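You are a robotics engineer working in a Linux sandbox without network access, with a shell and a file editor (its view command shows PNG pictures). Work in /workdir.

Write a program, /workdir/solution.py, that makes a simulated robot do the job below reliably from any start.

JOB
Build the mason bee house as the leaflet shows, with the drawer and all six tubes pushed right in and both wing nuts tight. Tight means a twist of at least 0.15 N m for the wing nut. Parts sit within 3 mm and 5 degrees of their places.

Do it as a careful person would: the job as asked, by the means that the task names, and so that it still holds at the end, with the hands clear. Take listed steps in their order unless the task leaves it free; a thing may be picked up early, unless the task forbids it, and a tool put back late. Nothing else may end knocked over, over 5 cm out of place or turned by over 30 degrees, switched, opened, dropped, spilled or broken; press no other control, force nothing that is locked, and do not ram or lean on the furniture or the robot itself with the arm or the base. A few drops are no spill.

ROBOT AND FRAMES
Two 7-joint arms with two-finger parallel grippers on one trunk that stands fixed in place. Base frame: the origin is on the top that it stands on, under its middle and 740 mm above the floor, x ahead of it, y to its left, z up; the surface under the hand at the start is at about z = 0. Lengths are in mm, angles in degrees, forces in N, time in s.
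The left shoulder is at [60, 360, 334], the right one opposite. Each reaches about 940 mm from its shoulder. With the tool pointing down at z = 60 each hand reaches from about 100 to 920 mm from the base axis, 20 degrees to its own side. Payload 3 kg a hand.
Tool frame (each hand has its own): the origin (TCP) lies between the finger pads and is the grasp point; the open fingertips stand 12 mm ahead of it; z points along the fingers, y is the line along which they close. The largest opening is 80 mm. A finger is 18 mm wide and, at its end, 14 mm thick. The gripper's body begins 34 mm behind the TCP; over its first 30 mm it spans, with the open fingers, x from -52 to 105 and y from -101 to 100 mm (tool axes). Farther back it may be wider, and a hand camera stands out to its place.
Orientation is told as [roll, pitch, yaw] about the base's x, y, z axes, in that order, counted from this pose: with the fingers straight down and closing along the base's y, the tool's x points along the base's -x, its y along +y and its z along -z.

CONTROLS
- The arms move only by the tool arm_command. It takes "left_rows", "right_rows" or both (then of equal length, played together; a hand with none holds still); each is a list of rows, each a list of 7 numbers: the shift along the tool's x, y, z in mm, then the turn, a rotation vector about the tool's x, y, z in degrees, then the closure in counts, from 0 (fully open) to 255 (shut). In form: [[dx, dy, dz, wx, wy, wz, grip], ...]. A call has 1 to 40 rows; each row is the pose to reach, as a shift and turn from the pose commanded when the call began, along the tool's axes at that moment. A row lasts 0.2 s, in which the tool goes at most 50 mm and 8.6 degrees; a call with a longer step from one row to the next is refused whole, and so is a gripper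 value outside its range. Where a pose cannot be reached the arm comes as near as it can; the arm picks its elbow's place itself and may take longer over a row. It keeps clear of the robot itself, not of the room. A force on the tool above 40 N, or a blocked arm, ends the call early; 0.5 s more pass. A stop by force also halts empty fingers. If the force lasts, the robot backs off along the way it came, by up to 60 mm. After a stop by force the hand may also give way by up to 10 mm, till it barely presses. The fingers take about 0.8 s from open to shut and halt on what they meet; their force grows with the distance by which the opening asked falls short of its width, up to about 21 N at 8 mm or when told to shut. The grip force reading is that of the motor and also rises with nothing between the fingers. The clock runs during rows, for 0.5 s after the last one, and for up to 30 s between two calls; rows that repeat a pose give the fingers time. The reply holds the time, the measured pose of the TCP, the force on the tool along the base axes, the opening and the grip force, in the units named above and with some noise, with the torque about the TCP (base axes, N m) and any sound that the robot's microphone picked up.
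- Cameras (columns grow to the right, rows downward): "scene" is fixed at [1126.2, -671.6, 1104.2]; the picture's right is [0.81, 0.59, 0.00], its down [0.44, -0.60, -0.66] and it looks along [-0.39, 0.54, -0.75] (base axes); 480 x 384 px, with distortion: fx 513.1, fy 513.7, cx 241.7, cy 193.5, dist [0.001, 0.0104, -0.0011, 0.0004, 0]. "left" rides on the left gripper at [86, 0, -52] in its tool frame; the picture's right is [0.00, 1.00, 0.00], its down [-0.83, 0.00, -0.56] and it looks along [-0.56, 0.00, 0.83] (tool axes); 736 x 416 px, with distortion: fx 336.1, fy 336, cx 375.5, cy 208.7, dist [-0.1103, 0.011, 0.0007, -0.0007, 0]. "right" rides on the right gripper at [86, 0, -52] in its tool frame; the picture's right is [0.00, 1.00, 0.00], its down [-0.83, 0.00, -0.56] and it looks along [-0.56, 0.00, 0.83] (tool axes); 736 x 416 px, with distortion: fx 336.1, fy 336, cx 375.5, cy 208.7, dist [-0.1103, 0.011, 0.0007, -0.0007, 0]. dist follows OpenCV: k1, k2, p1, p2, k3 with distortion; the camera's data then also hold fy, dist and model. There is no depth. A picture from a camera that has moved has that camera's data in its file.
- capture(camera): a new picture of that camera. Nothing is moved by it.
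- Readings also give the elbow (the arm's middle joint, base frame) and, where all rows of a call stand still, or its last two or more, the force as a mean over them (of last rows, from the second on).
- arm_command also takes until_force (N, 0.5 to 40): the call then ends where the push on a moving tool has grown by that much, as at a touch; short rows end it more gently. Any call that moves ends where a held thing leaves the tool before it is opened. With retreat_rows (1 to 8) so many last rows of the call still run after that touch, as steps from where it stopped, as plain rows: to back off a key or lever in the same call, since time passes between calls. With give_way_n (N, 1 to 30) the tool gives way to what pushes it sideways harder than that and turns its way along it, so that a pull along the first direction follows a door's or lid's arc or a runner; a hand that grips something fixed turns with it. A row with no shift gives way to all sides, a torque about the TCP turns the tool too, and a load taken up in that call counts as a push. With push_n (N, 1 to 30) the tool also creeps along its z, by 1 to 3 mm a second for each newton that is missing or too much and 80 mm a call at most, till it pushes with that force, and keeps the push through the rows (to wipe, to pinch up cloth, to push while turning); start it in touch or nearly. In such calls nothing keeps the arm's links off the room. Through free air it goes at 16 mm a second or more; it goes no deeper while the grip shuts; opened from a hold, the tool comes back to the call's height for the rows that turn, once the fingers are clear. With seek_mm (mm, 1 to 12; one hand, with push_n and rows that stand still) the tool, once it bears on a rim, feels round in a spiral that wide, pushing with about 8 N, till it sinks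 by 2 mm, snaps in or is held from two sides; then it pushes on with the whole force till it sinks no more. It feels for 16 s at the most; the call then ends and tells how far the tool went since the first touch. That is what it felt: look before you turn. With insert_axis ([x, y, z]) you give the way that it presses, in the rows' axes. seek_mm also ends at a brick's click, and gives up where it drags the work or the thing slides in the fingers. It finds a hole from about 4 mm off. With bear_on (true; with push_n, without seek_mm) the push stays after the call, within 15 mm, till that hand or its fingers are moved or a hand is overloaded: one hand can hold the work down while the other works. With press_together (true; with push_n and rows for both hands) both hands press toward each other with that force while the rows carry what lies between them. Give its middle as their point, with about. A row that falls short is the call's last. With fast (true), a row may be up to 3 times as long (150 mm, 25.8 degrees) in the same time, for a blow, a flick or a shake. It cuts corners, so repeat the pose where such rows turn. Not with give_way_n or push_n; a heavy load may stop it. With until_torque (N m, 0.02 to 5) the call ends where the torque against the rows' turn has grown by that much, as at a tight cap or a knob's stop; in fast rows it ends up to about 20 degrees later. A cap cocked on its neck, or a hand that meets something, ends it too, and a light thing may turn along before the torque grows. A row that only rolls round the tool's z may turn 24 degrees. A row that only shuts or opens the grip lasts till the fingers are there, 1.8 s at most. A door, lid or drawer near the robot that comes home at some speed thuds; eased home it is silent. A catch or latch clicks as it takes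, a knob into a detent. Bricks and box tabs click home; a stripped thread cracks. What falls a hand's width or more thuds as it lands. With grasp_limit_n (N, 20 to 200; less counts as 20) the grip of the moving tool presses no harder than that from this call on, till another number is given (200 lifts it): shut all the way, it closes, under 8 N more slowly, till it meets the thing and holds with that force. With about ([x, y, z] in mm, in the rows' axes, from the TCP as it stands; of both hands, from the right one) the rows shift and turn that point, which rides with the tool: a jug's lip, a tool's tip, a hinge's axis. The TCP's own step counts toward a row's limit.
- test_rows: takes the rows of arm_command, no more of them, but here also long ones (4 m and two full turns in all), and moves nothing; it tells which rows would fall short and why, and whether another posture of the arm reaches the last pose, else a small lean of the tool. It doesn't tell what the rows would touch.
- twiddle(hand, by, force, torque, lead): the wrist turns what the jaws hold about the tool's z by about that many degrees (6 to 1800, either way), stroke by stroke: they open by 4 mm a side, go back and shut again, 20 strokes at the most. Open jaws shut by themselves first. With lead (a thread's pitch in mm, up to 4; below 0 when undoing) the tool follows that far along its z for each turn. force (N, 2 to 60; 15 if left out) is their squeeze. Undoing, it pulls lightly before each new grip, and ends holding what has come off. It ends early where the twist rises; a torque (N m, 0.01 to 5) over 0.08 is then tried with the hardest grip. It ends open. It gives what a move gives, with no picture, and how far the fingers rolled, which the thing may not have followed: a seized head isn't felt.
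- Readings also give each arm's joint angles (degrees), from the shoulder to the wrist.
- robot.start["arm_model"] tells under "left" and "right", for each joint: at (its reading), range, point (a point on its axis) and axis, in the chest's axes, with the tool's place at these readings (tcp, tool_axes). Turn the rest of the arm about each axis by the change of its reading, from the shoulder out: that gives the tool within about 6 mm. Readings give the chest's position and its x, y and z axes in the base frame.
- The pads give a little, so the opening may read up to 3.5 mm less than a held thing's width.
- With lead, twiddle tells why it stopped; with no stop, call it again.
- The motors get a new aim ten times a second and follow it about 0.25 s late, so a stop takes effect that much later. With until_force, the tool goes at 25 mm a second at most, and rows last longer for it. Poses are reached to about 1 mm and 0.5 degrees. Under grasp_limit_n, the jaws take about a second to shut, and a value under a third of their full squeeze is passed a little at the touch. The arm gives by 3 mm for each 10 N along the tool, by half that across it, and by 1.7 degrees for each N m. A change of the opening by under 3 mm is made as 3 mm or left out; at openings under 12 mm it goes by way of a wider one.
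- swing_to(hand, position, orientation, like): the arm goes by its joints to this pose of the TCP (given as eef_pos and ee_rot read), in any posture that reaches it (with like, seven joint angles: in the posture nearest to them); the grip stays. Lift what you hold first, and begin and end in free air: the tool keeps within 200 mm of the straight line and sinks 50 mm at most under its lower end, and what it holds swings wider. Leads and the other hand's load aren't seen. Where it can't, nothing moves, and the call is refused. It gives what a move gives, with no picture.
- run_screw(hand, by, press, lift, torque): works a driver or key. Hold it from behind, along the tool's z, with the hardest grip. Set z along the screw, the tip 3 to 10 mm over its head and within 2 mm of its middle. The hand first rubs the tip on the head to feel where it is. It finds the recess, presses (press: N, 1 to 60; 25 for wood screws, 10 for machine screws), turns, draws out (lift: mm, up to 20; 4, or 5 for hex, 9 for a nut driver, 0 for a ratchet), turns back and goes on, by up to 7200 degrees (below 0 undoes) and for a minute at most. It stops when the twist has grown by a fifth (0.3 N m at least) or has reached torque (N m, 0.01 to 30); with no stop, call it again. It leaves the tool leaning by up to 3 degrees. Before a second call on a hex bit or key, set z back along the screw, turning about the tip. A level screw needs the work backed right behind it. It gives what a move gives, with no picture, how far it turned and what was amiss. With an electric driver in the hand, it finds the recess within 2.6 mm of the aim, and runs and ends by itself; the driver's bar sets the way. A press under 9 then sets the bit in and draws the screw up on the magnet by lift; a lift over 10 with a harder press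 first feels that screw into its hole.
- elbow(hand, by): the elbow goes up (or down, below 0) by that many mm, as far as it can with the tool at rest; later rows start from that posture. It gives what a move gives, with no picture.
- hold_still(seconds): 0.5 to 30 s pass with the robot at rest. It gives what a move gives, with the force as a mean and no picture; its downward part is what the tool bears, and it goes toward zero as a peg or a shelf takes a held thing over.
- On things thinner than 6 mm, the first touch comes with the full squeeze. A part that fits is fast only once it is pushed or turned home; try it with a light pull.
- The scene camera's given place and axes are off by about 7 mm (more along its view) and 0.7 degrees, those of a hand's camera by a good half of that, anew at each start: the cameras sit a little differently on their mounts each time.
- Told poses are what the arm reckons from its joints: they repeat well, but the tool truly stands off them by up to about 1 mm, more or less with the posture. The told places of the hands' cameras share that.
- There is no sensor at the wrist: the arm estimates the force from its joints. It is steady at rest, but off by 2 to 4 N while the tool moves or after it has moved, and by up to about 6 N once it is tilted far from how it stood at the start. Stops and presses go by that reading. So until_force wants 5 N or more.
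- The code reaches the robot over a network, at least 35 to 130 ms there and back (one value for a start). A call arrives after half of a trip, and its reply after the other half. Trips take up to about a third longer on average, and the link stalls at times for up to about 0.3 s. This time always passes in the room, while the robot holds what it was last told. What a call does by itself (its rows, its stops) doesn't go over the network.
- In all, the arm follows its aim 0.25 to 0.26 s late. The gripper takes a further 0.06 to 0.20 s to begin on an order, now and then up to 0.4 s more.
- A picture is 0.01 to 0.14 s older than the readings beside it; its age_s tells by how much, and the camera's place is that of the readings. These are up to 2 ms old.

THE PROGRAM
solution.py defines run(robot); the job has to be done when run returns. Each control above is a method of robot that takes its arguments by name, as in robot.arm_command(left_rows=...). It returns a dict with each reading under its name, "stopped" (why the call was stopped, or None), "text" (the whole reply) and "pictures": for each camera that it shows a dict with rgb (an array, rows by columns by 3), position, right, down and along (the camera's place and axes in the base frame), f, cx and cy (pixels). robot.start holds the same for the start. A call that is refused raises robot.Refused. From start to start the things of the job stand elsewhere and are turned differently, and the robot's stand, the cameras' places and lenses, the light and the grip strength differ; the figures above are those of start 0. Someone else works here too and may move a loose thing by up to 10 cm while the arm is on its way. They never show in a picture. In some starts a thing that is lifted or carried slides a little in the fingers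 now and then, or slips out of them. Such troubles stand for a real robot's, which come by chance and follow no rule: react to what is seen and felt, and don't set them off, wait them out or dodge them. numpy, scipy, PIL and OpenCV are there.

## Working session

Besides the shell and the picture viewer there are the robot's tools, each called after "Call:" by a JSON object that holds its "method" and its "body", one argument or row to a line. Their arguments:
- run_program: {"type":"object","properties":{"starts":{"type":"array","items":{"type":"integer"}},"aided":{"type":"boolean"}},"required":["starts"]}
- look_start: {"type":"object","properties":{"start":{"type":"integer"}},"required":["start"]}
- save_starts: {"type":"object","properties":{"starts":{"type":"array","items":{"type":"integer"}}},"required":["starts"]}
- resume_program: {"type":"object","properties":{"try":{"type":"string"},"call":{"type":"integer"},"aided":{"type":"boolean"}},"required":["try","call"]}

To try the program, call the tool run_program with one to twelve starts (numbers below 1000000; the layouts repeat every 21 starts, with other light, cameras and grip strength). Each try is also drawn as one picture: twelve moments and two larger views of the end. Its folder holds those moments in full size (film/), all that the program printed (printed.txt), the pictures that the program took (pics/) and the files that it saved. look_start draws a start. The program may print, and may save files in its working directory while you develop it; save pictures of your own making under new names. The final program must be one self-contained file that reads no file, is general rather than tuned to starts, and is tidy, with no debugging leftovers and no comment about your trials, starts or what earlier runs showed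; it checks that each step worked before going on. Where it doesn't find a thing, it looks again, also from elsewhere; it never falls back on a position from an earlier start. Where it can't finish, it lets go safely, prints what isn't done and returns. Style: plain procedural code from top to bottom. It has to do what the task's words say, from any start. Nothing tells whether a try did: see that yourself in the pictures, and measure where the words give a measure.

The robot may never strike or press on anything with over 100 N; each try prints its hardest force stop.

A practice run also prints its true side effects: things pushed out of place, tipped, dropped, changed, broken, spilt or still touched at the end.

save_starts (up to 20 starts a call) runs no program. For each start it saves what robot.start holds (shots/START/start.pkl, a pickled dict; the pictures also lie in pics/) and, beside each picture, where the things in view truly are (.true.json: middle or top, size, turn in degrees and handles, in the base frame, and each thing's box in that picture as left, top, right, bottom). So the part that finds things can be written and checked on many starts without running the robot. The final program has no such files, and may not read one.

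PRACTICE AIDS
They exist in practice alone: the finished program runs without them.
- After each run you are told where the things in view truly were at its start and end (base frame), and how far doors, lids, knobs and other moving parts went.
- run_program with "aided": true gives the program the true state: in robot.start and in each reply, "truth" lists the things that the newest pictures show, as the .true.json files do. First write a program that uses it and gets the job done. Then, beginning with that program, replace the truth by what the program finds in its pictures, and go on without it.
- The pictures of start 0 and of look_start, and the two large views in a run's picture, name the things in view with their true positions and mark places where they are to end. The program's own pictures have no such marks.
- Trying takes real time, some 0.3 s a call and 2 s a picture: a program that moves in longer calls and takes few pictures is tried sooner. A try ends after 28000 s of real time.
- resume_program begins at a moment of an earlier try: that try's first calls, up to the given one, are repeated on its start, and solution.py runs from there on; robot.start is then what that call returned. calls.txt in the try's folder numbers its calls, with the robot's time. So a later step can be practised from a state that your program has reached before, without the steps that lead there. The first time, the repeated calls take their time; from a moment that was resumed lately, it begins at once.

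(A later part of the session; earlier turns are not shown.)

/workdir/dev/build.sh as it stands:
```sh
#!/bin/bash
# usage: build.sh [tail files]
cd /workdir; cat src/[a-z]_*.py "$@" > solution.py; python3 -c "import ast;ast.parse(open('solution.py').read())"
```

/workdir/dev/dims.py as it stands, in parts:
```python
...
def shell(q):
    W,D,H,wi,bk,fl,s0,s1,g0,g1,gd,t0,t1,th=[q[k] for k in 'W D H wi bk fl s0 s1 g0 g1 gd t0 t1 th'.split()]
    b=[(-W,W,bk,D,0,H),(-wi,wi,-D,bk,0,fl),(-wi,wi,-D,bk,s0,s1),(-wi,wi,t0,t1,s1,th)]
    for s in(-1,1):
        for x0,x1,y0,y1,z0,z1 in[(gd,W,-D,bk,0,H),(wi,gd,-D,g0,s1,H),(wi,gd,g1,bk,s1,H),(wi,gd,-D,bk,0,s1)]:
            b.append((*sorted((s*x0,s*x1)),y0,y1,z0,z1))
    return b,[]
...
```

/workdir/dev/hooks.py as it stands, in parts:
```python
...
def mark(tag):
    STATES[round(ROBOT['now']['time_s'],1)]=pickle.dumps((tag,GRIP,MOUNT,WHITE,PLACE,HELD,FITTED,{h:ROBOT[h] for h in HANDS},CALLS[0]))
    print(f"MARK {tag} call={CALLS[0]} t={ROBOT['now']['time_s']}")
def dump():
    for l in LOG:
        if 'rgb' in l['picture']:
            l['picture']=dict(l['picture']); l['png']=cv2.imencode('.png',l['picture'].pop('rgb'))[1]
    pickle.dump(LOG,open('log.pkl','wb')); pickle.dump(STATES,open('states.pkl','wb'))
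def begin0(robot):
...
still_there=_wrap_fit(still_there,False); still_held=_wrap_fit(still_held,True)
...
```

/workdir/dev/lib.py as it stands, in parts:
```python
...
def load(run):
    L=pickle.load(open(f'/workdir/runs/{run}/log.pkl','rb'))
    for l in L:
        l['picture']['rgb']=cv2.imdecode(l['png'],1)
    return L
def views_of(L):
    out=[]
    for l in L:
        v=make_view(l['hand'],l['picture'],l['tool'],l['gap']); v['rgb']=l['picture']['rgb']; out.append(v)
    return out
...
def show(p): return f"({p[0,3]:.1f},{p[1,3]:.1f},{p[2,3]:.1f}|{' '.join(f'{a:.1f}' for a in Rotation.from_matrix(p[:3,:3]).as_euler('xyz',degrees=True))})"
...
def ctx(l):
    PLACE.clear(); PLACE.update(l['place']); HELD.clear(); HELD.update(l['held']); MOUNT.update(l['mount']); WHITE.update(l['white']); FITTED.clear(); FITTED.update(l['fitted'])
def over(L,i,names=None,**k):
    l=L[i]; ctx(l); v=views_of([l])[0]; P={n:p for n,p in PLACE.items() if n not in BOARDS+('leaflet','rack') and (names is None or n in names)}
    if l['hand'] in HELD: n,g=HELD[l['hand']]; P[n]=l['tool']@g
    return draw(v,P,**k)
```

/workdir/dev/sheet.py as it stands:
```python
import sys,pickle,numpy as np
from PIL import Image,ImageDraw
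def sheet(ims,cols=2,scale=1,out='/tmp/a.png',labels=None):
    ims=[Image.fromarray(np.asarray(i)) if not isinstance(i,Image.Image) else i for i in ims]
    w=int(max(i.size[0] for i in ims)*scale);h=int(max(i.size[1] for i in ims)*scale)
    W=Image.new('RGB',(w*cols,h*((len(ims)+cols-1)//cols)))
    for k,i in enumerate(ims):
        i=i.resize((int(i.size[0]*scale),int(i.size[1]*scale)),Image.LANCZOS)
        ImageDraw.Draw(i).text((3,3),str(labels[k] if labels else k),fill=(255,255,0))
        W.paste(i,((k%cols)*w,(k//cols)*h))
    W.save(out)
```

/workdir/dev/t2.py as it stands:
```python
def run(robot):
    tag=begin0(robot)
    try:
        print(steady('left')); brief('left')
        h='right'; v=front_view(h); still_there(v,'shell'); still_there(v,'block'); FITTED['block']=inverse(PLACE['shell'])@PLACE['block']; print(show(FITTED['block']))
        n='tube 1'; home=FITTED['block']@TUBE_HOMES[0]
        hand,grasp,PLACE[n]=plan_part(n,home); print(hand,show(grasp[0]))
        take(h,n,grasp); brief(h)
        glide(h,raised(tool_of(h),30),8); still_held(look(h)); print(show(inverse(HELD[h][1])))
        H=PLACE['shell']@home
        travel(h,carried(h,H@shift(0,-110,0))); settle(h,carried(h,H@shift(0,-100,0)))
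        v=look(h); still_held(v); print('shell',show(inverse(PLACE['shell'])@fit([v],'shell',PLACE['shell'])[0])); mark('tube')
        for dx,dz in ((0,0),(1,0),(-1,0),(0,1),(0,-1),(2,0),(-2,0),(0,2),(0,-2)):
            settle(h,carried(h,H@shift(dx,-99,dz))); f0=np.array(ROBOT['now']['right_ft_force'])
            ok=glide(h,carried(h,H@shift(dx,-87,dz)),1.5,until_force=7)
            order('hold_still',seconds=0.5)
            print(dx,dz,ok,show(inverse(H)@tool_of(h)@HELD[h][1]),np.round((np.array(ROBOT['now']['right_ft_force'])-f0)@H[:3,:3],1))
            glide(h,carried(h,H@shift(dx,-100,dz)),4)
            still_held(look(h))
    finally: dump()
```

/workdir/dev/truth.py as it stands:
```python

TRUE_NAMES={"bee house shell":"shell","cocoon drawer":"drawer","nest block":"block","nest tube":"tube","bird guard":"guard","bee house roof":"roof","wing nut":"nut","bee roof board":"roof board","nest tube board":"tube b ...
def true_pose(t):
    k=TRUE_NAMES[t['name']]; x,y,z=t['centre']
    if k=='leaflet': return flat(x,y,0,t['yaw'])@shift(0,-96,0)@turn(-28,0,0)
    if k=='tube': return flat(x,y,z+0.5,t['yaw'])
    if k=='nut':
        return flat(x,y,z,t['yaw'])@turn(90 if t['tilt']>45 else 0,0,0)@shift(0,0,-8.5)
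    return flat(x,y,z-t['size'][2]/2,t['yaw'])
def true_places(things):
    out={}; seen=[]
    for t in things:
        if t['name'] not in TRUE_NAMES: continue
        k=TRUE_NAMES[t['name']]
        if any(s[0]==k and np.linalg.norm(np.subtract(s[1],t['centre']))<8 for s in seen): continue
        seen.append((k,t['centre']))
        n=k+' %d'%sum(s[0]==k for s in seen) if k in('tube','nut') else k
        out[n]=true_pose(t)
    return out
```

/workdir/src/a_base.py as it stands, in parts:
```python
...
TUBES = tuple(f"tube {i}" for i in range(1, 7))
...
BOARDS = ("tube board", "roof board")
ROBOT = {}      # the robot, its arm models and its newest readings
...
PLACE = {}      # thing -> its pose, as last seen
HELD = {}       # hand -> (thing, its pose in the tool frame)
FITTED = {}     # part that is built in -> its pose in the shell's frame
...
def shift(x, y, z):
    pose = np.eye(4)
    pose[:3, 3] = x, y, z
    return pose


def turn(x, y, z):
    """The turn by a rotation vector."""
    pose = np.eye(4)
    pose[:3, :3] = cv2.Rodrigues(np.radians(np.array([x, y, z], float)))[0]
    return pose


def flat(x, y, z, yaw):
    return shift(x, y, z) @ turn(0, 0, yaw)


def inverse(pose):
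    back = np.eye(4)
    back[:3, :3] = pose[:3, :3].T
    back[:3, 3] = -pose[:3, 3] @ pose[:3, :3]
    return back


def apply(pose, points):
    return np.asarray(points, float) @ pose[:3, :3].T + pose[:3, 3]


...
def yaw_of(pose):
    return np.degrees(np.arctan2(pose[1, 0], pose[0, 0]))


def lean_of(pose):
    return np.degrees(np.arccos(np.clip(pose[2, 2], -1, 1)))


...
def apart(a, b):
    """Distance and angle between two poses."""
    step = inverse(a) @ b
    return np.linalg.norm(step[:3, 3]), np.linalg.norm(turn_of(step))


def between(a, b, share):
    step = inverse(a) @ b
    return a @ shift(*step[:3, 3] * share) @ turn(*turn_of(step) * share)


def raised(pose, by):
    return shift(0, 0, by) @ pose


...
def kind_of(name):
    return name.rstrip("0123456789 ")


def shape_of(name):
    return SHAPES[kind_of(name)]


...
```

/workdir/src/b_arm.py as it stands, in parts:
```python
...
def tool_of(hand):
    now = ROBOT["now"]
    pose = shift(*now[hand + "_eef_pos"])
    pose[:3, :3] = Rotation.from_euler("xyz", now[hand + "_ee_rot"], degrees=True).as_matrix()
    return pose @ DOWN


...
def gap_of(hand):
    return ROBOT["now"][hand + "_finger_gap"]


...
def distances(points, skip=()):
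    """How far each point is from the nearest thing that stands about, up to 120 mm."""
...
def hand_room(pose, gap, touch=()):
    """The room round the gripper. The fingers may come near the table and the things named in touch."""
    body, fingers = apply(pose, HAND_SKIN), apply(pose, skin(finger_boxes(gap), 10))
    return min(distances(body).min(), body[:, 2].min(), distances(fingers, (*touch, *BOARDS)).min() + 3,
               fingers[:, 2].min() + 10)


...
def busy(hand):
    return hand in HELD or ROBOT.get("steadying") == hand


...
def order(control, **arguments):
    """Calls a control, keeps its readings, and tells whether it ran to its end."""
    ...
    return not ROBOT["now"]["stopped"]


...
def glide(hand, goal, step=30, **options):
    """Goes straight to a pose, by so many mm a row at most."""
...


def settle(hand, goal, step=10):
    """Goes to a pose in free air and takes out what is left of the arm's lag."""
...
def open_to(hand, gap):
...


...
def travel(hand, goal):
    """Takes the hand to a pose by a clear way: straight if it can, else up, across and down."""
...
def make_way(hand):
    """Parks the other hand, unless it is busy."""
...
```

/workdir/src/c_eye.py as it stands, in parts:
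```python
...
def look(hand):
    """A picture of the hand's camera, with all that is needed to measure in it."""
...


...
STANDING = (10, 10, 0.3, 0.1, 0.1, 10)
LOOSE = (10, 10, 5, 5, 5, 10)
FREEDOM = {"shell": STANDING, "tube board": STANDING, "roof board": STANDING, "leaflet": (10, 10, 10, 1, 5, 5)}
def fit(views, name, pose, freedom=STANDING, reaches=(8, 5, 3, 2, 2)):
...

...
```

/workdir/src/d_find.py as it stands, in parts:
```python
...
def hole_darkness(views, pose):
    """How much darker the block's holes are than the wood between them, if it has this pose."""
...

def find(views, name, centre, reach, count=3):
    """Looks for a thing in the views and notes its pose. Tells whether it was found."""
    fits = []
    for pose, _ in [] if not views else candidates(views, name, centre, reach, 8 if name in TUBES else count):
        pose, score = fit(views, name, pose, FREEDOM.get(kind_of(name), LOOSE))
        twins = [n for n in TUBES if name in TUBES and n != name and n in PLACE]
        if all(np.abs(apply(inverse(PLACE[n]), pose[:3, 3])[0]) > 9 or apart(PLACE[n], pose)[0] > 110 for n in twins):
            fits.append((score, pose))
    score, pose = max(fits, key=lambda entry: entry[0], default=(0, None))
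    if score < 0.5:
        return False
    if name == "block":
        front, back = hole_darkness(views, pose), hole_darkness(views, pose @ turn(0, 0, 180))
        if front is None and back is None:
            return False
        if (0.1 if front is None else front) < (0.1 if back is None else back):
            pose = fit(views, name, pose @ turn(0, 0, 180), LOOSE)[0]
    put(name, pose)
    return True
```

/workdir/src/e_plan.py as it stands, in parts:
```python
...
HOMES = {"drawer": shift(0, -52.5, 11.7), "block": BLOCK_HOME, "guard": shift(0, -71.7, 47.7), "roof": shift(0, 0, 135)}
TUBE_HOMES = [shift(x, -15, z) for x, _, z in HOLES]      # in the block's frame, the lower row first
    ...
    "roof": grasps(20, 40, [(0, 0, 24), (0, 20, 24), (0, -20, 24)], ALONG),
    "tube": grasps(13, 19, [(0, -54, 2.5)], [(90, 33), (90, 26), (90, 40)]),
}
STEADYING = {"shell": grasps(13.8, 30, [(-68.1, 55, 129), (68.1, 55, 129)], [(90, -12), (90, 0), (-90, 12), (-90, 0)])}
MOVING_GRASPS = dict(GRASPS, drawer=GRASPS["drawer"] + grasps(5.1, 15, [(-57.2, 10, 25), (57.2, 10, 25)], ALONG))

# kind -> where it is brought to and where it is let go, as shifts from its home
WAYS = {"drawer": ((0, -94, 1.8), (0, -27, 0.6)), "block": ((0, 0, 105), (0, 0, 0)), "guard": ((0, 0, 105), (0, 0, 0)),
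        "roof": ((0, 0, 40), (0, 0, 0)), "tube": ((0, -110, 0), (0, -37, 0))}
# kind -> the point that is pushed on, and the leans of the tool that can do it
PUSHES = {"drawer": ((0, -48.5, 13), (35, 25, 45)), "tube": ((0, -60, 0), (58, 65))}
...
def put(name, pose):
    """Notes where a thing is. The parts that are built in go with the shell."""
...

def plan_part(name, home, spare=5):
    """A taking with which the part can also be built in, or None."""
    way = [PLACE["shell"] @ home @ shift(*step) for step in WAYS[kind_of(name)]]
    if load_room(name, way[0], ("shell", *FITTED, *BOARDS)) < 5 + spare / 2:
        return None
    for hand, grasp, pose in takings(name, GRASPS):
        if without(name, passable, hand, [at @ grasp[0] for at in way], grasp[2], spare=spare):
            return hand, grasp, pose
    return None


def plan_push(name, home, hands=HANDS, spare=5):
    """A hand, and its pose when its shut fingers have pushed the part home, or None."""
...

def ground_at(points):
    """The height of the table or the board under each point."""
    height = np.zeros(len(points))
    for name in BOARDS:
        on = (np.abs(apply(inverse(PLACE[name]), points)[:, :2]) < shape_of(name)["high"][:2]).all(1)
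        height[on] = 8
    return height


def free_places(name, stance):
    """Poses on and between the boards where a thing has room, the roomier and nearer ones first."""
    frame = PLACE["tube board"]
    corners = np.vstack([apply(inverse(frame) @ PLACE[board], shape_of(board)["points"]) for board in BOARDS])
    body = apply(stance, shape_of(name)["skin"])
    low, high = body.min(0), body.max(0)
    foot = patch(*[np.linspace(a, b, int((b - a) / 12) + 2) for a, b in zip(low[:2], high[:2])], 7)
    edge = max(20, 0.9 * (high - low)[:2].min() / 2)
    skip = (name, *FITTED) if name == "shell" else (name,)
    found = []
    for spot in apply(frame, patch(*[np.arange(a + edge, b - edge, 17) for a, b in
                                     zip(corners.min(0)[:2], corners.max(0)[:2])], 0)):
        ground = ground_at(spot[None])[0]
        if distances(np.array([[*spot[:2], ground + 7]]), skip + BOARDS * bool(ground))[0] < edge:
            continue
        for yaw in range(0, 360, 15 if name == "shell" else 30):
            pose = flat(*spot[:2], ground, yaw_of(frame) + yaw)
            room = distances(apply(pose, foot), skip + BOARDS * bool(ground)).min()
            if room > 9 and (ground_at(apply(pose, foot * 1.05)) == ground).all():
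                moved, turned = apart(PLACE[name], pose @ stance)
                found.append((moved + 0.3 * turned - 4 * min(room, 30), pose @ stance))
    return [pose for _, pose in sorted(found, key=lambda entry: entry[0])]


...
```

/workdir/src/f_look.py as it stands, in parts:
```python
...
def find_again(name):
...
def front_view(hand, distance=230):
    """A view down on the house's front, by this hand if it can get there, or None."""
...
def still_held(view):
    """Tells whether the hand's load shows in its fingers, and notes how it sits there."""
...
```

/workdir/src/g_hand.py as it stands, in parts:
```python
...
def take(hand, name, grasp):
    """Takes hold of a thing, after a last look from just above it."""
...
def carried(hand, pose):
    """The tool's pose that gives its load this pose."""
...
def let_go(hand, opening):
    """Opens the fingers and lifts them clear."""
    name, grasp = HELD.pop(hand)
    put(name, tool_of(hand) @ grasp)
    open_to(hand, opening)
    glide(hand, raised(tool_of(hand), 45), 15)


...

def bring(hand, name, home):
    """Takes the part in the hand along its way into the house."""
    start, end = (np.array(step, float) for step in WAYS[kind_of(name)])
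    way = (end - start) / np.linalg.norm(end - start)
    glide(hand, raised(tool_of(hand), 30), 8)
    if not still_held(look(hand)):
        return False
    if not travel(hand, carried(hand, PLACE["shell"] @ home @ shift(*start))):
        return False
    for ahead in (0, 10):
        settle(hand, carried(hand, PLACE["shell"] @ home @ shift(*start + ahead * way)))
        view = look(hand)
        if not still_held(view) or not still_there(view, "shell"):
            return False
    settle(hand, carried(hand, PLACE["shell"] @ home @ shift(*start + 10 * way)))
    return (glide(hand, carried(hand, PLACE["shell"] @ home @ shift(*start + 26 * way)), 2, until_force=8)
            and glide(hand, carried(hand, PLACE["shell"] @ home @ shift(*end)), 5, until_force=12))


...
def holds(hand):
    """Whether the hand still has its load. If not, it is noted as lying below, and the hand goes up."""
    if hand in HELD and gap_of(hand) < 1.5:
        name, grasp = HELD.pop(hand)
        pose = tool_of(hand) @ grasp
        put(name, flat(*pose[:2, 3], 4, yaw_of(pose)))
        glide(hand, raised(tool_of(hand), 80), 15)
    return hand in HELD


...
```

```bash
cd /workdir; python3 - <<'EOF'
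exec(open('/workdir/dev/lib.py').read())
L=load('011_start10'); V=views_of(L)
a=over(L,1,['shell','block','drawer']); b=over(L,2,TUBES)
for n in TUBES[:3]:
    for R in ((12,8,5,3,2,2),(8,5,3,2,2),(20,12,8,5,3,2)):
        p,s=fit([V[2]],n,PLACE[n],(10,10,.3,.3,.3,10),R); print(n,show(PLACE[n]),R[0],show(inverse(PLACE[n])@p),round(s,2))
sheet([a,b],2)
EOF
```

```text
tube 1 (635.6,-358.2,11.5|-1.6 0.0 91.0) 12 (4.8,-0.4,0.1|0.0 -0.0 -1.2) 0.52
tube 1 (635.6,-358.2,11.5|-1.6 0.0 91.0) 8 (4.2,-0.4,0.1|-0.0 -0.0 -0.6) 0.58
tube 1 (635.6,-358.2,11.5|-1.6 0.0 91.0) 20 (4.6,-0.4,0.1|0.0 0.0 -1.1) 0.52
tube 2 (630.9,-321.3,25.0|3.5 -0.0 89.3) 12 (-1.3,-1.8,-0.1|-0.0 0.0 1.6) 0.79
tube 2 (630.9,-321.3,25.0|3.5 -0.0 89.3) 8 (-1.3,-1.8,-0.1|-0.0 0.0 1.6) 0.79
tube 2 (630.9,-321.3,25.0|3.5 -0.0 89.3) 20 (-1.2,-5.9,-0.1|-0.0 0.0 1.7) 0.8
tube 3 (631.5,-290.1,22.1|1.1 0.1 89.5) 12 (0.3,-1.3,-0.1|-0.0 0.0 1.0) 0.83
tube 3 (631.5,-290.1,22.1|1.1 0.1 89.5) 8 (0.3,-1.3,-0.1|-0.0 0.0 1.0) 0.83
tube 3 (631.5,-290.1,22.1|1.1 0.1 89.5) 20 (0.4,-1.6,-0.3|-0.1 0.0 1.0) 0.79
```

View /tmp/a.png

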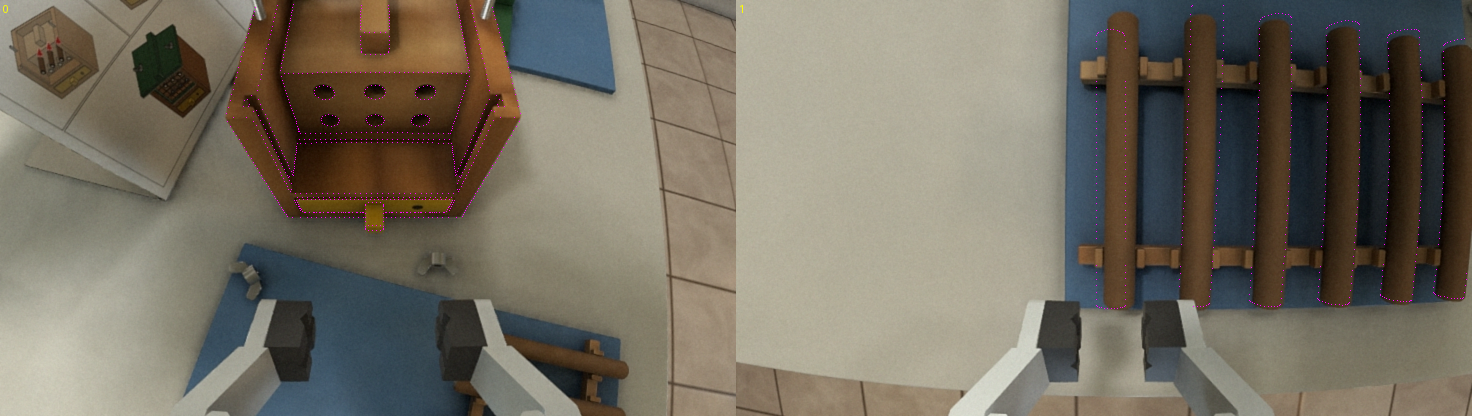

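```bash
cd /workdir; python3 - <<'EOF'
s=open('src/d_find.py').read()
a=s.index('def find(')
s=s[:a]+'''def ground_at(spot):
    """The height of the table or the board at a spot."""
    on = [(np.abs(apply(inverse(PLACE[name]), spot)[..., :2]) < shape_of(name)["high"][:2]).all(-1) for name in BOARDS]
    return 8.0 * (on[0] | on[1])


def resting(views, name, pose):
    """Fits a thing's pose. If it lies level at a height where things rest, it is taken to be exactly there."""
    if name in TUBES:
        racked = "rack" not in PLACE or (np.abs(apply(inverse(PLACE["rack"]), pose[:3, 3])[:2] + (0, 88)) < (92, 30)).all()
        return fit(views, name, flat(*pose[:2, 3], 22.5 if racked else ground_at(pose[:3, 3]) + 6.5, yaw_of(pose)))
    pose, score = fit(views, name, pose, FREEDOM.get(name, LOOSE))
    for height in (0, 8):
        if lean_of(pose) < 1.5 and abs(pose[2, 3] - height) < 3.5:
            return fit(views, name, flat(*pose[:2, 3], height, yaw_of(pose)), reaches=(3, 2))
    return pose, score


def find(views, name, centre, reach):
    """Looks for a thing in the views and notes its pose. Tells whether it was found."""
    fits = []
    for pose, _ in candidates(views, name, centre, reach, 12 if name in TUBES else 3) if views else ():
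        pose, score = resting(views, name, pose)
        twins = [apply(inverse(PLACE[n]), pose[:3, 3]) for n in TUBES if name in TUBES and n != name and n in PLACE]
        if all((np.abs(twin) > (10, 100, 20)).any() for twin in twins):
            fits.append((score, pose))
    score, pose = max(fits, key=lambda entry: entry[0], default=(0, None))
    if score < 0.55:
        return False
    if name == "block":
        front, back = hole_darkness(views, pose), hole_darkness(views, pose @ turn(0, 0, 180))
        if front is None and back is None:
            return False
        if (0.1 if front is None else front) < (0.1 if back is None else back):
            pose = resting(views, name, pose @ turn(0, 0, 180))[0]
    put(name, pose)
    return True
'''
open('src/d_find.py','w').write(s)
s=open('src/e_plan.py').read()
a=s.index('def ground_at'); b=s.index('def free_places')
s=s[:a]+s[b:]
s=s.replace("ground_at(spot[None])[0]","ground_at(spot)")
open('src/e_plan.py','w').write(s)
s=open('src/f_look.py').read()
s=s.replace("ground_at(spot[None])[0]","ground_at(spot)")
open('src/f_look.py','w').write(s)
s=open('dev/t2.py').read()
s=s.replace("        print(steady","        for i,n in enumerate(TUBES): PLACE[n]=flat(633,-355+32*i,22.5,90)\n        print(steady")
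open('dev/t2.py','w').write(s)
EOF
dev/build.sh dev/hooks.py dev/t2.py
```

```text
(no output)
```

Call:
{"method": "resume_program", "body": {
  "try": "runs/010_start10",
  "call": 152
}}

```text
start 10: the program ran to its end; ended at 384 s after 141 calls; force stops 0; side effects: bee shell is still touched; bee tube0 is still touched; picture: runs/012_start10/film.png
truly, at the start (base frame, mm): bee house shell middle [478.0, -36.0, 78.0], turned 93.0 degrees; cocoon drawer middle [665.0, 136.0, 21.0], turned -109.0 degrees; nest block middle [399.0, -319.0, 50.0], turned -56.0 degrees; nest tube middle [633.0, -355.0, 22.0], turned 90.0 degrees; nest tube middle [633.0, -323.0, 22.0], turned 90.0 degrees; nest tube middle [633.0, -291.0, 22.0], turned 90.0 degrees; nest tube middle [633.0, -259.0, 22.0], turned 90.0 degrees; nest tube middle [633.0, -227.0, 22.0], turned 90.0 degrees; nest tube middle [633.0, -195.0, 22.0], turned 90.0 degrees; bird guard middle [595.0, 310.0, 52.0], turned 180.0 degrees; bee house roof middle [484.0, 185.0, 22.0], turned 90.0 degrees; wing nut middle [550.0, -142.0, 7.0], turned 7.0 degrees; wing nut middle [406.0, -196.0, 15.0], turned -39.0 degrees; nest tube board middle [545.0, -275.0, 11.0], turned 90.0 degrees; bee house leaflet middle [199.0, 55.0, 133.0], turned 92.0 degrees; bee roof board middle [545.0, 210.0, 13.0], turned 90.0 degrees
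truly, at the end (base frame, mm): bee house shell middle [465.0, -34.0, 78.0], turned 15.0 degrees; cocoon drawer middle [479.0, -85.0, 25.0], turned 15.0 degrees; nest block middle [461.0, -14.0, 90.0], turned 15.0 degrees; nest tube middle [457.0, -137.0, 64.0], turned 15.0 degrees; nest tube middle [631.0, -322.0, 22.0], turned 90.0 degrees; nest tube middle [632.0, -291.0, 22.0], turned 90.0 degrees; nest tube middle [631.0, -258.0, 22.0], turned 90.0 degrees; nest tube middle [631.0, -226.0, 22.0], turned 90.0 degrees; nest tube middle [632.0, -195.0, 22.0], turned 90.0 degrees; bird guard middle [595.0, 310.0, 52.0], turned 180.0 degrees; bee house roof middle [484.0, 185.0, 22.0], turned 90.0 degrees; wing nut middle [547.0, -147.0, 7.0], turned 11.0 degrees; wing nut middle [406.0, -197.0, 15.0], turned -39.0 degrees; nest tube board middle [544.0, -275.0, 11.0], turned 90.0 degrees; bee house leaflet middle [199.0, 55.0, 133.0], turned 92.0 degrees; bee roof board middle [545.0, 210.0, 13.0], turned 90.0 degrees
resumed block /workdir/runs/010_start10/states.pkl
  v0 shell (0.6,-0.1,-1.1|-0.3 -0.0 0.1) 0.97
True
 [386.1, -2.0, 127.7] [-0.1, -11.9, -75.1] F [-0.2, 0.9, 2.1] T [-0.21, 0.22, -0.25] gap 14.0 []
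  v1 shell (-0.8,0.1,0.7|0.2 0.1 0.1) 0.87
  v1 block (0.0,0.3,0.3|0.1 -0.0 -0.1) 0.94
(0.8,20.0,47.9|0.4 -0.1 -0.1)
right (0.0,-54.0,2.5|180.0 -33.0 90.0)
  v2 tube 1 (0.8,0.1,-0.1|-0.0 0.0 0.2) 0.70
 [689.0, -353.2, 28.2] [-0.2, 32.8, 0.0] F [3.3, 1.0, 4.2] T [0.09, 0.24, 0.2] gap 11.7 []
  v3 held tube 1 (1.4,-0.3,-1.9|0.3 -0.0 1.0) 0.92
(-1.5,-55.8,8.0|-179.8 -32.6 88.9)
  v4 held tube 1 (-0.9,0.2,-0.0|1.3 0.0 -0.2) 0.98
shell (0.9,-0.2,-0.1|0.0 -0.0 -0.1)
MARK tube call=194 t=277.3
0 0 True (1.1,-86.7,0.0|0.1 0.1 0.1) [-1.6  0.1 -1.3]
  v5 held tube 1 (0.3,-0.7,0.5|0.6 0.0 -0.3) 0.98
1 0 True (0.7,-88.1,-0.9|-0.2 -0.1 0.1) [-0.3 -0.2 -0.2]
  v6 held tube 1 (0.2,0.2,0.4|0.6 0.0 -0.1) 0.98
-1 0 True (-0.4,-87.7,-0.4|0.1 0.2 -0.0) [-0.3  0.7  0.9]
  v7 held tube 1 (0.0,0.2,0.5|0.5 0.0 -0.2) 0.97
0 1 True (0.2,-86.9,1.0|-0.2 0.3 0.1) [-0.9 -1.3  0.5]
  v8 held tube 1 (0.5,-0.1,0.1|0.1 0.0 -0.0) 0.98
  STOP c245 right [470.2, -186.1, 72.6] F[0.5, -0.1, -0.4] stopped in row 7 (right hand): the force on the tool changed by as muc
0 -1 False (0.7,-94.4,-1.0|0.2 0.1 -0.2) [ 0.4  0.2 -0.2]
  v9 held tube 1 (-0.3,-0.1,-0.5|-0.1 0.0 -0.1) 0.98
2 0 True (2.8,-87.0,-0.3|-0.1 0.2 0.0) [ 0.5 -0.2  0.2]
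  v10 held tube 1 (-0.1,0.3,0.1|0.1 -0.0 0.3) 0.98
  STOP c267 right [467.8, -186.1, 74.9] F[0.8, -0.5, 1.7] stopped in row 8 (right hand): the force on the tool changed by as muc
-2 0 False (-1.8,-93.7,0.6|-0.0 0.1 -0.2) [ 0.3 -0.8  1.3]
  v11 held tube 1 (-0.1,-0.2,0.5|0.4 0.0 -0.0) 0.98
0 2 True (-0.4,-87.6,1.9|0.3 0.1 -0.2) [-1.  -1.3 -2.2]
  v12 held tube 1 (0.0,0.1,-0.0|-0.2 0.0 -0.3) 0.96
  STOP c289 right [469.9, -183.6, 71.8] F[0.4, 0.4, -0.1] stopped in row 9 (right hand): the force on the tool changed by as muc
0 -2 False (0.5,-92.0,-2.3|-0.2 0.1 -0.2) [ 1.1 -0.1 -0.8]
  v13 held tube 1 (0.3,-0.1,0.2|0.2 -0.0 0.2) 0.96
```

```bash
cd /workdir; python3 - <<'EOF'
exec(open('/workdir/dev/lib.py').read())
L=load('012_start10'); V=views_of(L)
sheet([over(L,3,TUBES),over(L,5,['shell','block','drawer'])],2)
ctx(L[4])
for i in range(4,14):
    p,s=fit([V[i]],'shell',L[4]['place']['shell'],STANDING,(20,12,8,5,3,2,2)); print(show(inverse(L[4]['place']['shell'])@p),round(s,2),end=' ')
EOF
```

```text
(0.9,-0.2,-0.1|0.0 -0.0 -0.1) 0.76 (0.8,-0.5,-0.1|0.1 -0.1 -0.1) 0.73 (0.8,-0.3,-0.1|0.1 -0.1 -0.1) 0.76 (0.9,-0.2,-0.1|0.1 -0.1 -0.1) 0.78 (1.1,-0.4,-0.2|0.1 -0.0 -0.1) 0.77 (0.5,1.3,-0.1|0.1 -0.0 -0.0) 0.75 (0.9,1.5,-0.2|0.1 -0.0 -0.0) 0.74 (0.9,2.5,-0.1|0.1 -0.0 0.0) 0.77 (0.9,2.4,-0.1|0.1 -0.1 0.0) 0.76 (1.3,4.2,-0.0|0.1 -0.0 0.1) 0.76 
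```

View /tmp/a.png

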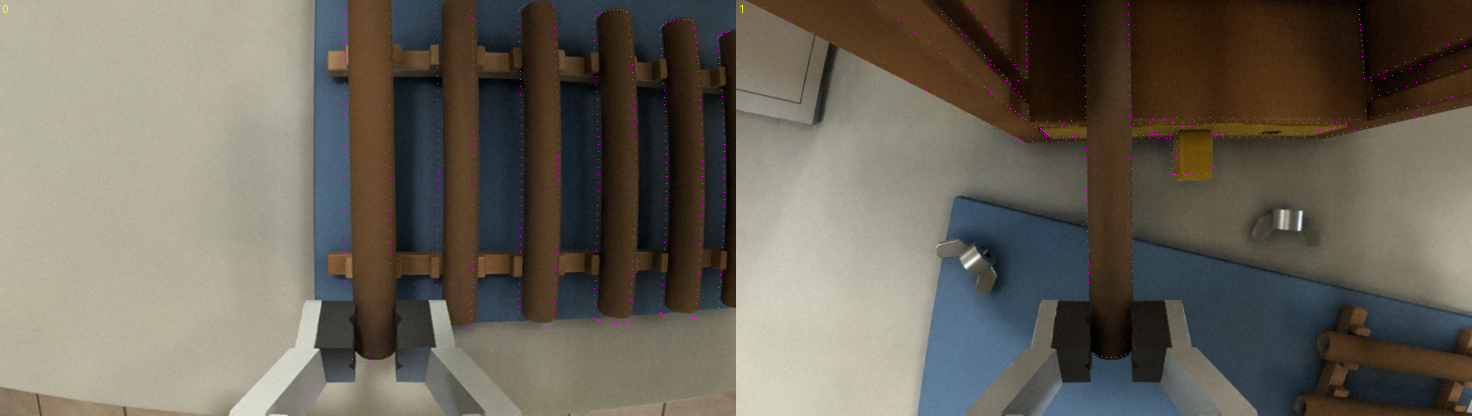

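```bash
cd /workdir; python3 - <<'EOF'
s=open('src/b_arm.py').read()
s=s.replace("distances(fingers, (*touch, *BOARDS)).min() + 3,","3 * distances(fingers, (*touch, *BOARDS)).min(),")
s=s.replace('''    return hand in HELD or ROBOT.get("steadying") == hand''','''    return hand in HELD''')
open('src/b_arm.py','w').write(s)
s=open('src/e_plan.py').read()
s=s.replace("[(0, -54, 2.5)]","[(0, -59.5, 3)]")
a=s.index('STEADYING ='); b=s.index('MOVING_GRASPS =')
s=s[:a]+s[b:]
a=s.index('# kind -> where it is brought'); b=s.index('# kind -> the point that is pushed')
s=s[:a]+'''# kind -> where it begins to enter the house and where it is let go, as shifts from its home
WAYS = {"drawer": ((0, -78.5, 1.8), (0, -27, 0.6)), "block": ((0, 0, 87.5), (0, 0, 0)),
        "guard": ((0, 0, 87.5), (0, 0, 0)), "roof": ((0, 0, 21), (0, 0, 0)), "tube": ((0, -95, 0.4), (0, -37, 0.2))}
'''+s[b:]
s=s.replace('''    way = [PLACE["shell"] @ home @ shift(*step) for step in WAYS[kind_of(name)]]
''','''    way = [on_way(name, home, -16), PLACE["shell"] @ home @ shift(*WAYS[kind_of(name)][1])]
''')
s=s.replace('''def plan_part(''','''def way_in(name):
    """The direction in which a part goes in, in its own frame."""
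    return np.array([0, 1, 0] if kind_of(name) in PUSHES else [0, 0, -1])


def on_way(name, home, depth):
    """The part's pose when it has entered the house by so much."""
    return PLACE["shell"] @ home @ shift(*WAYS[kind_of(name)][0] + depth * way_in(name))


def plan_part(''')
open('src/e_plan.py','w').write(s)
s=open('src/g_hand.py').read()
s=s[:s.index('def bring(')]+'''def aim(hand):
    """Takes a look at the load and the shell. Tells whether both are about where they are thought to be."""
    view = look(hand)
    return still_held(view) and still_there(view, "shell")


def bring(hand, name, home):
    """Takes the part in the hand along its way into the house, trying a little aside where it doesn't enter."""
    way = way_in(name)
    aside = np.cross((1, 0, 0), way) * (1.4 if way[1] else 0.8)
    if not travel(hand, carried(hand, on_way(name, home, -16))) or not aim(hand):
        return False
    for x, y in ((0, 0), (0, 0), (0, 1), (0, -1), (1, 0), (-1, 0), (0, 2), (0, -2)):
        nudge = shift(*aside * y + (x * np.linalg.norm(aside), 0, 0))
        settle(hand, carried(hand, on_way(name, home, -5) @ nudge))
        if not aim(hand):
            return False
        settle(hand, carried(hand, on_way(name, home, -4) @ nudge))
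        if glide(hand, carried(hand, on_way(name, home, 8) @ nudge), 1.6, until_force=7) and aim(hand):
            if apply(inverse(on_way(name, home, 0)), (tool_of(hand) @ HELD[hand][1])[:3, 3]) @ way > 5:
                end = PLACE["shell"] @ home @ shift(*WAYS[kind_of(name)][1]) @ between(np.eye(4), nudge, 0.5)
                glide(hand, carried(hand, end), 5, until_force=12)
                return apart(tool_of(hand), carried(hand, end))[0] < 2.5
        glide(hand, shift(*-12 * on_way(name, home, 0)[:3, :3] @ way) @ tool_of(hand), 4)
        if not holds(hand) or not aim(hand):
            return False
    return False


def push_home(name, home, hand, goal):
    """Pushes a part in with shut fingers."""
    way = (PLACE["shell"] @ home)[:3, 1]
    out = (PLACE["shell"] @ home)[:3, 3] @ way - PLACE[name][:3, 3] @ way
    make_way(hand)
    open_to(hand, 0)
    if not travel(hand, shift(*-way * (out + 10)) @ goal):
        return False
    glide(hand, shift(*way * 0.5) @ goal, 4, until_force=15)
    put(name, PLACE["shell"] @ home)
    return glide(hand, shift(*-way * 25) @ tool_of(hand))


def holds(hand):
    """Whether the hand still has its load. If not, it is noted as lying below, and the hand goes up."""
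    if hand in HELD and gap_of(hand) < 1.5:
        name, grasp = HELD.pop(hand)
        pose = tool_of(hand) @ grasp
        put(name, flat(*pose[:2, 3], 4, yaw_of(pose)))
        glide(hand, raised(tool_of(hand), 80), 15)
    return hand in HELD


def build_in(name, home):
    """Takes a part and brings it into the house. Gives the hand that did it, or None."""
    for _ in range(4):
        plan = plan_part(name, home)
        if plan is None:
            return None
        hand, grasp, PLACE[name] = plan
        if take(hand, name, grasp):
            glide(hand, raised(tool_of(hand), 30), 8)
            if still_held(look(hand)) and bring(hand, name, home):
                let_go(hand, grasp[2])
                return hand
            order("hold_still", seconds=1)
            if holds(hand):
                return None
        if not find_again(name):
            return None
    return None
'''
s=s.replace('''    glide(hand, raised(tool_of(hand), 45), 15)
''','''    tool = tool_of(hand)
    glide(hand, shift(*-25 * PLACE[name][:3, 1]) @ tool if name in TUBES else raised(tool, 45), 15)
''')
open('src/g_hand.py','w').write(s)
EOF
cat > dev/t2.py <<'EOF'
def run(robot):
    tag=begin0(robot)
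    try:
        if tag=='block':
            for i,n in enumerate(TUBES): PLACE[n]=flat(633,-355+32*i,22.5,90)
            for n,th in zip(TUBES,TUBE_HOMES):
                home=FITTED['block']@th
                hand=build_in(n,home)
                if not hand: return
                push_home(n,home,*plan_push(n,home,(hand,)))
                v=front_view(hand); S=PLACE['shell']; still_there(v,'shell'); put(n,PLACE['shell']@home); still_there(v,n); FITTED[n]=home
            mark('tubes')
        for n in ('guard','roof'):
            hand=build_in(n,HOMES[n])
            if not hand: return
            FITTED[n]=HOMES[n]
            v=front_view(hand); still_there(v,'shell'); still_there(v,n); mark(n)
    finally: dump()
EOF
dev/build.sh dev/hooks.py dev/t2.py
```

```text
(no output)
```

Call:
{"method": "resume_program", "body": {
  "try": "runs/010_start10",
  "call": 152
}}

```text
start 10: the program ran to its end; ended at 627 s after 323 calls; force stops 0; side effects: bee guard is still touched; picture: runs/013_start10/film.png
truly, at the start (base frame, mm): bee house shell middle [478.0, -36.0, 78.0], turned 93.0 degrees; cocoon drawer middle [665.0, 136.0, 21.0], turned -109.0 degrees; nest block middle [399.0, -319.0, 50.0], turned -56.0 degrees; nest tube middle [633.0, -355.0, 22.0], turned 90.0 degrees; nest tube middle [633.0, -323.0, 22.0], turned 90.0 degrees; nest tube middle [633.0, -291.0, 22.0], turned 90.0 degrees; nest tube middle [633.0, -259.0, 22.0], turned 90.0 degrees; nest tube middle [633.0, -227.0, 22.0], turned 90.0 degrees; nest tube middle [633.0, -195.0, 22.0], turned 90.0 degrees; bird guard middle [595.0, 310.0, 52.0], turned 180.0 degrees; bee house roof middle [484.0, 185.0, 22.0], turned 90.0 degrees; wing nut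 middle [550.0, -142.0, 7.0], turned 7.0 degrees; wing nut middle [406.0, -196.0, 15.0], turned -39.0 degrees; nest tube board middle [545.0, -275.0, 11.0], turned 90.0 degrees; bee house leaflet middle [199.0, 55.0, 133.0], turned 92.0 degrees; bee roof board middle [545.0, 210.0, 13.0], turned 90.0 degrees
truly, at the end (base frame, mm): bee house shell middle [458.0, -28.0, 78.0], turned 18.0 degrees; cocoon drawer middle [476.0, -78.0, 25.0], turned 18.0 degrees; nest block middle [453.0, -8.0, 90.0], turned 18.0 degrees; nest tube middle [426.0, -32.0, 65.0], turned 18.0 degrees; nest tube middle [458.0, -22.0, 65.0], turned 19.0 degrees; nest tube middle [494.0, -22.0, 65.0], turned 18.0 degrees; nest tube middle [425.0, -33.0, 95.0], turned 19.0 degrees; nest tube middle [458.0, -23.0, 95.0], turned 17.0 degrees; nest tube middle [490.0, -11.0, 95.0], turned 19.0 degrees; bird guard middle [481.0, -95.0, 92.0], turned -161.0 degrees; bee house roof middle [484.0, 185.0, 22.0], turned 90.0 degrees; wing nut middle [547.0, -147.0, 7.0], turned 11.0 degrees; wing nut middle [407.0, -197.0, 15.0], turned -38.0 degrees; nest tube board middle [545.0, -274.0, 11.0], turned 90.0 degrees; bee house leaflet middle [199.0, 55.0, 133.0], turned 92.0 degrees; bee roof board middle [545.0, 210.0, 13.0], turned 90.0 degrees
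 shell (0.4,-0.3,0.1|-0.1 -0.1 0.1) 0.82
  v15 held tube 3 (0.1,-0.2,0.0|0.9 0.0 -0.1) 0.88
  v15 shell (-0.2,-0.1,-0.5|0.1 0.0 -0.2) 0.74
  v16 held tube 3 (0.2,-0.1,0.8|0.8 0.0 -0.1) 0.91
  v16 shell (0.2,-0.1,0.1|-0.2 0.5 0.3) 0.67
bring(right,tube 3) -> True c284
push_home(tube 3,right) -> True c290
  v17 shell (-3.7,10.5,0.4|0.0 -0.5 3.9) 0.88
  v17 tube 3 (0.1,-3.9,0.0|0.0 -0.0 -0.5) 0.83
  v18 tube 4 (1.9,-1.2,-0.1|-0.0 0.0 0.1) 0.87
  v19 held tube 4 (0.6,0.6,-1.8|0.5 -0.0 1.1) 0.97
  v20 held tube 4 (-0.3,0.2,0.0|1.5 0.0 -0.2) 0.98
  v20 shell (0.7,-0.2,-0.2|0.3 -0.2 -0.1) 0.72
  v21 held tube 4 (0.0,0.0,-0.0|0.0 0.0 -0.1) 0.98
  v21 shell (0.3,-0.0,-0.2|-0.1 -0.0 -0.1) 0.73
  v22 held tube 4 (0.1,0.1,0.4|0.4 0.0 -0.2) 0.98
  v22 shell (-0.3,-0.4,-0.1|-0.2 0.0 0.0) 0.75
bring(right,tube 4) -> True c331
push_home(tube 4,right) -> True c337
  v23 shell (-0.4,0.6,0.5|0.1 0.1 0.1) 0.87
  v23 tube 4 (-3.2,2.0,-0.0|-0.0 -0.0 3.5) 0.66
  v24 tube 5 (2.2,-1.2,0.1|0.0 0.0 0.2) 0.89
  v25 held tube 5 (0.4,0.8,-2.5|0.8 -0.0 0.8) 0.95
  v26 held tube 5 (-0.7,0.3,0.6|0.9 0.0 -0.1) 0.98
  v26 shell (0.4,-0.4,-0.2|0.1 -0.0 -0.0) 0.69
  v27 held tube 5 (0.0,0.0,0.4|0.3 0.0 -0.1) 0.96
  v27 shell (-0.3,0.0,0.0|-0.0 0.1 0.0) 0.68
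  v28 held tube 5 (0.2,0.3,-0.1|0.4 0.0 -0.1) 0.97
  v28 shell (1.7,1.9,0.3|0.5 -0.3 -1.2) 0.50
bring(right,tube 5) -> True c378
push_home(tube 5,right) -> True c384
  v29 shell (-1.6,1.6,0.0|-0.4 0.2 1.2) 0.86
  v29 tube 5 (1.5,-0.2,-0.0|0.0 0.0 -2.4) 0.63
  v30 tube 6 (2.0,-1.1,0.1|0.0 0.0 0.2) 0.90
  v31 held tube 6 (0.4,1.1,-2.2|0.8 -0.0 0.9) 0.97
  v32 held tube 6 (-0.1,-0.6,-3.7|-2.0 -0.0 -0.5) 0.98
  v32 shell (0.1,-0.6,-0.3|-0.1 0.1 0.1) 0.73
  v33 held tube 6 (-0.3,-0.0,-0.0|-0.3 -0.0 -0.1) 0.98
  v33 shell (-0.5,-0.2,-0.1|0.0 0.3 0.1) 0.72
  v34 held tube 6 (0.1,0.3,0.9|0.3 0.0 0.0) 0.95
  v34 shell (0.2,0.1,0.1|-0.1 -0.1 -0.0) 0.72
bring(right,tube 6) -> True c425
push_home(tube 6,right) -> True c431
  v35 shell (0.3,0.5,0.2|0.0 -0.2 -0.2) 0.86
  v35 tube 6 (5.0,0.1,-0.0|0.0 0.0 -5.9) 0.46
MARK tubes call=434 t=572.0
  v36 guard (1.5,0.1,-0.0|-0.1 -0.1 -0.3) 0.72
  v37 held guard (1.2,-0.2,1.9|-0.6 0.0 0.5) 0.92
  v38 held guard (0.7,0.8,-4.5|0.2 0.1 -0.1) 0.95
  v38 shell (-0.8,-0.7,-0.7|-0.1 0.1 0.1) 0.84
  v39 held guard (-0.6,-0.2,0.1|0.0 0.2 0.0) 0.97
  v39 shell (0.0,-0.1,0.0|-0.1 -0.0 0.0) 0.83
  v40 held guard (0.0,-0.0,-1.0|-0.1 -0.3 0.0) 0.96
  v40 shell (-0.0,0.1,0.0|-0.1 0.0 0.0) 0.85
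bring(left,guard) -> False c474
```

```bash
cd /workdir; head -34 runs/013_start10/printed.txt; python3 - <<'EOF'
exec(open('/workdir/dev/lib.py').read())
L=load('013_start10'); V=views_of(L)
sheet([over(L,17,[],scale=2,crop=(190,0,368,208)),over(L,35,[],scale=2,crop=(190,0,368,208)),over(L,37,['shell']),over(L,40,['shell'])],2)
for i in (37,38,39,40): print(show(inverse(L[i]['held']['left'][1])))
EOF
```

```text
resumed block /workdir/runs/010_start10/states.pkl
  v0 tube 1 (1.1,0.8,-0.0|0.0 0.0 0.1) 0.74
  v1 held tube 1 (0.5,-0.9,-2.2|0.1 -0.0 0.7) 0.95
  v2 held tube 1 (-0.7,-0.4,0.5|2.0 0.0 0.0) 0.98
  v2 shell (0.4,-0.3,-0.2|0.0 0.1 -0.0) 0.80
  v3 held tube 1 (0.1,0.0,-0.1|0.4 0.0 -0.1) 0.98
  v3 shell (0.2,-0.1,-0.1|0.0 -0.1 -0.0) 0.78
  v4 held tube 1 (-0.1,0.0,0.1|-0.2 -0.0 -0.0) 0.97
  v4 shell (-0.1,0.3,-0.1|0.0 -0.0 -0.0) 0.69
bring(right,tube 1) -> True c190
push_home(tube 1,right) -> True c196
  v5 shell (-0.7,0.6,0.4|0.0 0.0 0.1) 0.88
  v5 tube 1 (-0.6,2.1,-0.0|-0.0 -0.0 1.1) 0.75
  v6 tube 2 (1.5,-1.4,-0.2|-0.1 0.0 0.2) 0.82
  v7 held tube 2 (0.4,1.0,-1.5|0.7 -0.0 0.7) 0.97
  v8 held tube 2 (-0.7,0.1,-0.2|1.1 0.0 -0.1) 0.98
  v8 shell (0.4,-0.8,-0.4|-0.1 -0.1 -0.2) 0.74
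  v9 held tube 2 (0.0,0.0,0.1|0.3 0.0 -0.1) 0.98
  v9 shell (-0.1,0.0,0.0|-0.0 0.1 0.1) 0.74
  v10 held tube 2 (0.3,0.5,0.4|0.1 -0.0 -0.2) 0.94
  v10 shell (0.2,0.1,-0.3|-0.0 0.2 0.0) 0.73
bring(right,tube 2) -> True c237
push_home(tube 2,right) -> True c243
  v11 shell (-0.8,0.3,0.4|0.0 -0.1 -0.0) 0.93
  v11 tube 2 (-0.9,1.2,-0.0|-0.0 -0.0 1.7) 0.73
  v12 tube 3 (1.4,-0.8,-0.2|-0.1 0.0 0.1) 0.86
  v13 held tube 3 (1.2,0.8,-1.9|0.5 -0.0 0.9) 0.95
  v14 held tube 3 (-1.1,0.1,0.3|1.0 0.0 0.0) 0.94
  v14 shell (0.4,-0.3,0.1|-0.1 -0.1 0.1) 0.82
  v15 held tube 3 (0.1,-0.2,0.0|0.9 0.0 -0.1) 0.88
  v15 shell (-0.2,-0.1,-0.5|0.1 0.0 -0.2) 0.74
  v16 held tube 3 (0.2,-0.1,0.8|0.8 0.0 -0.1) 0.91
  v16 shell (0.2,-0.1,0.1|-0.2 0.5 0.3) 0.67
bring(right,tube 3) -> True c284
(0.5,0.8,84.4|180.0 -0.1 0.2)
(-0.8,0.0,82.5|-179.4 -0.1 -0.3)
(-1.6,-0.4,86.9|-179.6 -0.2 -0.2)
(-1.4,-0.2,86.8|-179.6 -0.5 -0.2)
```

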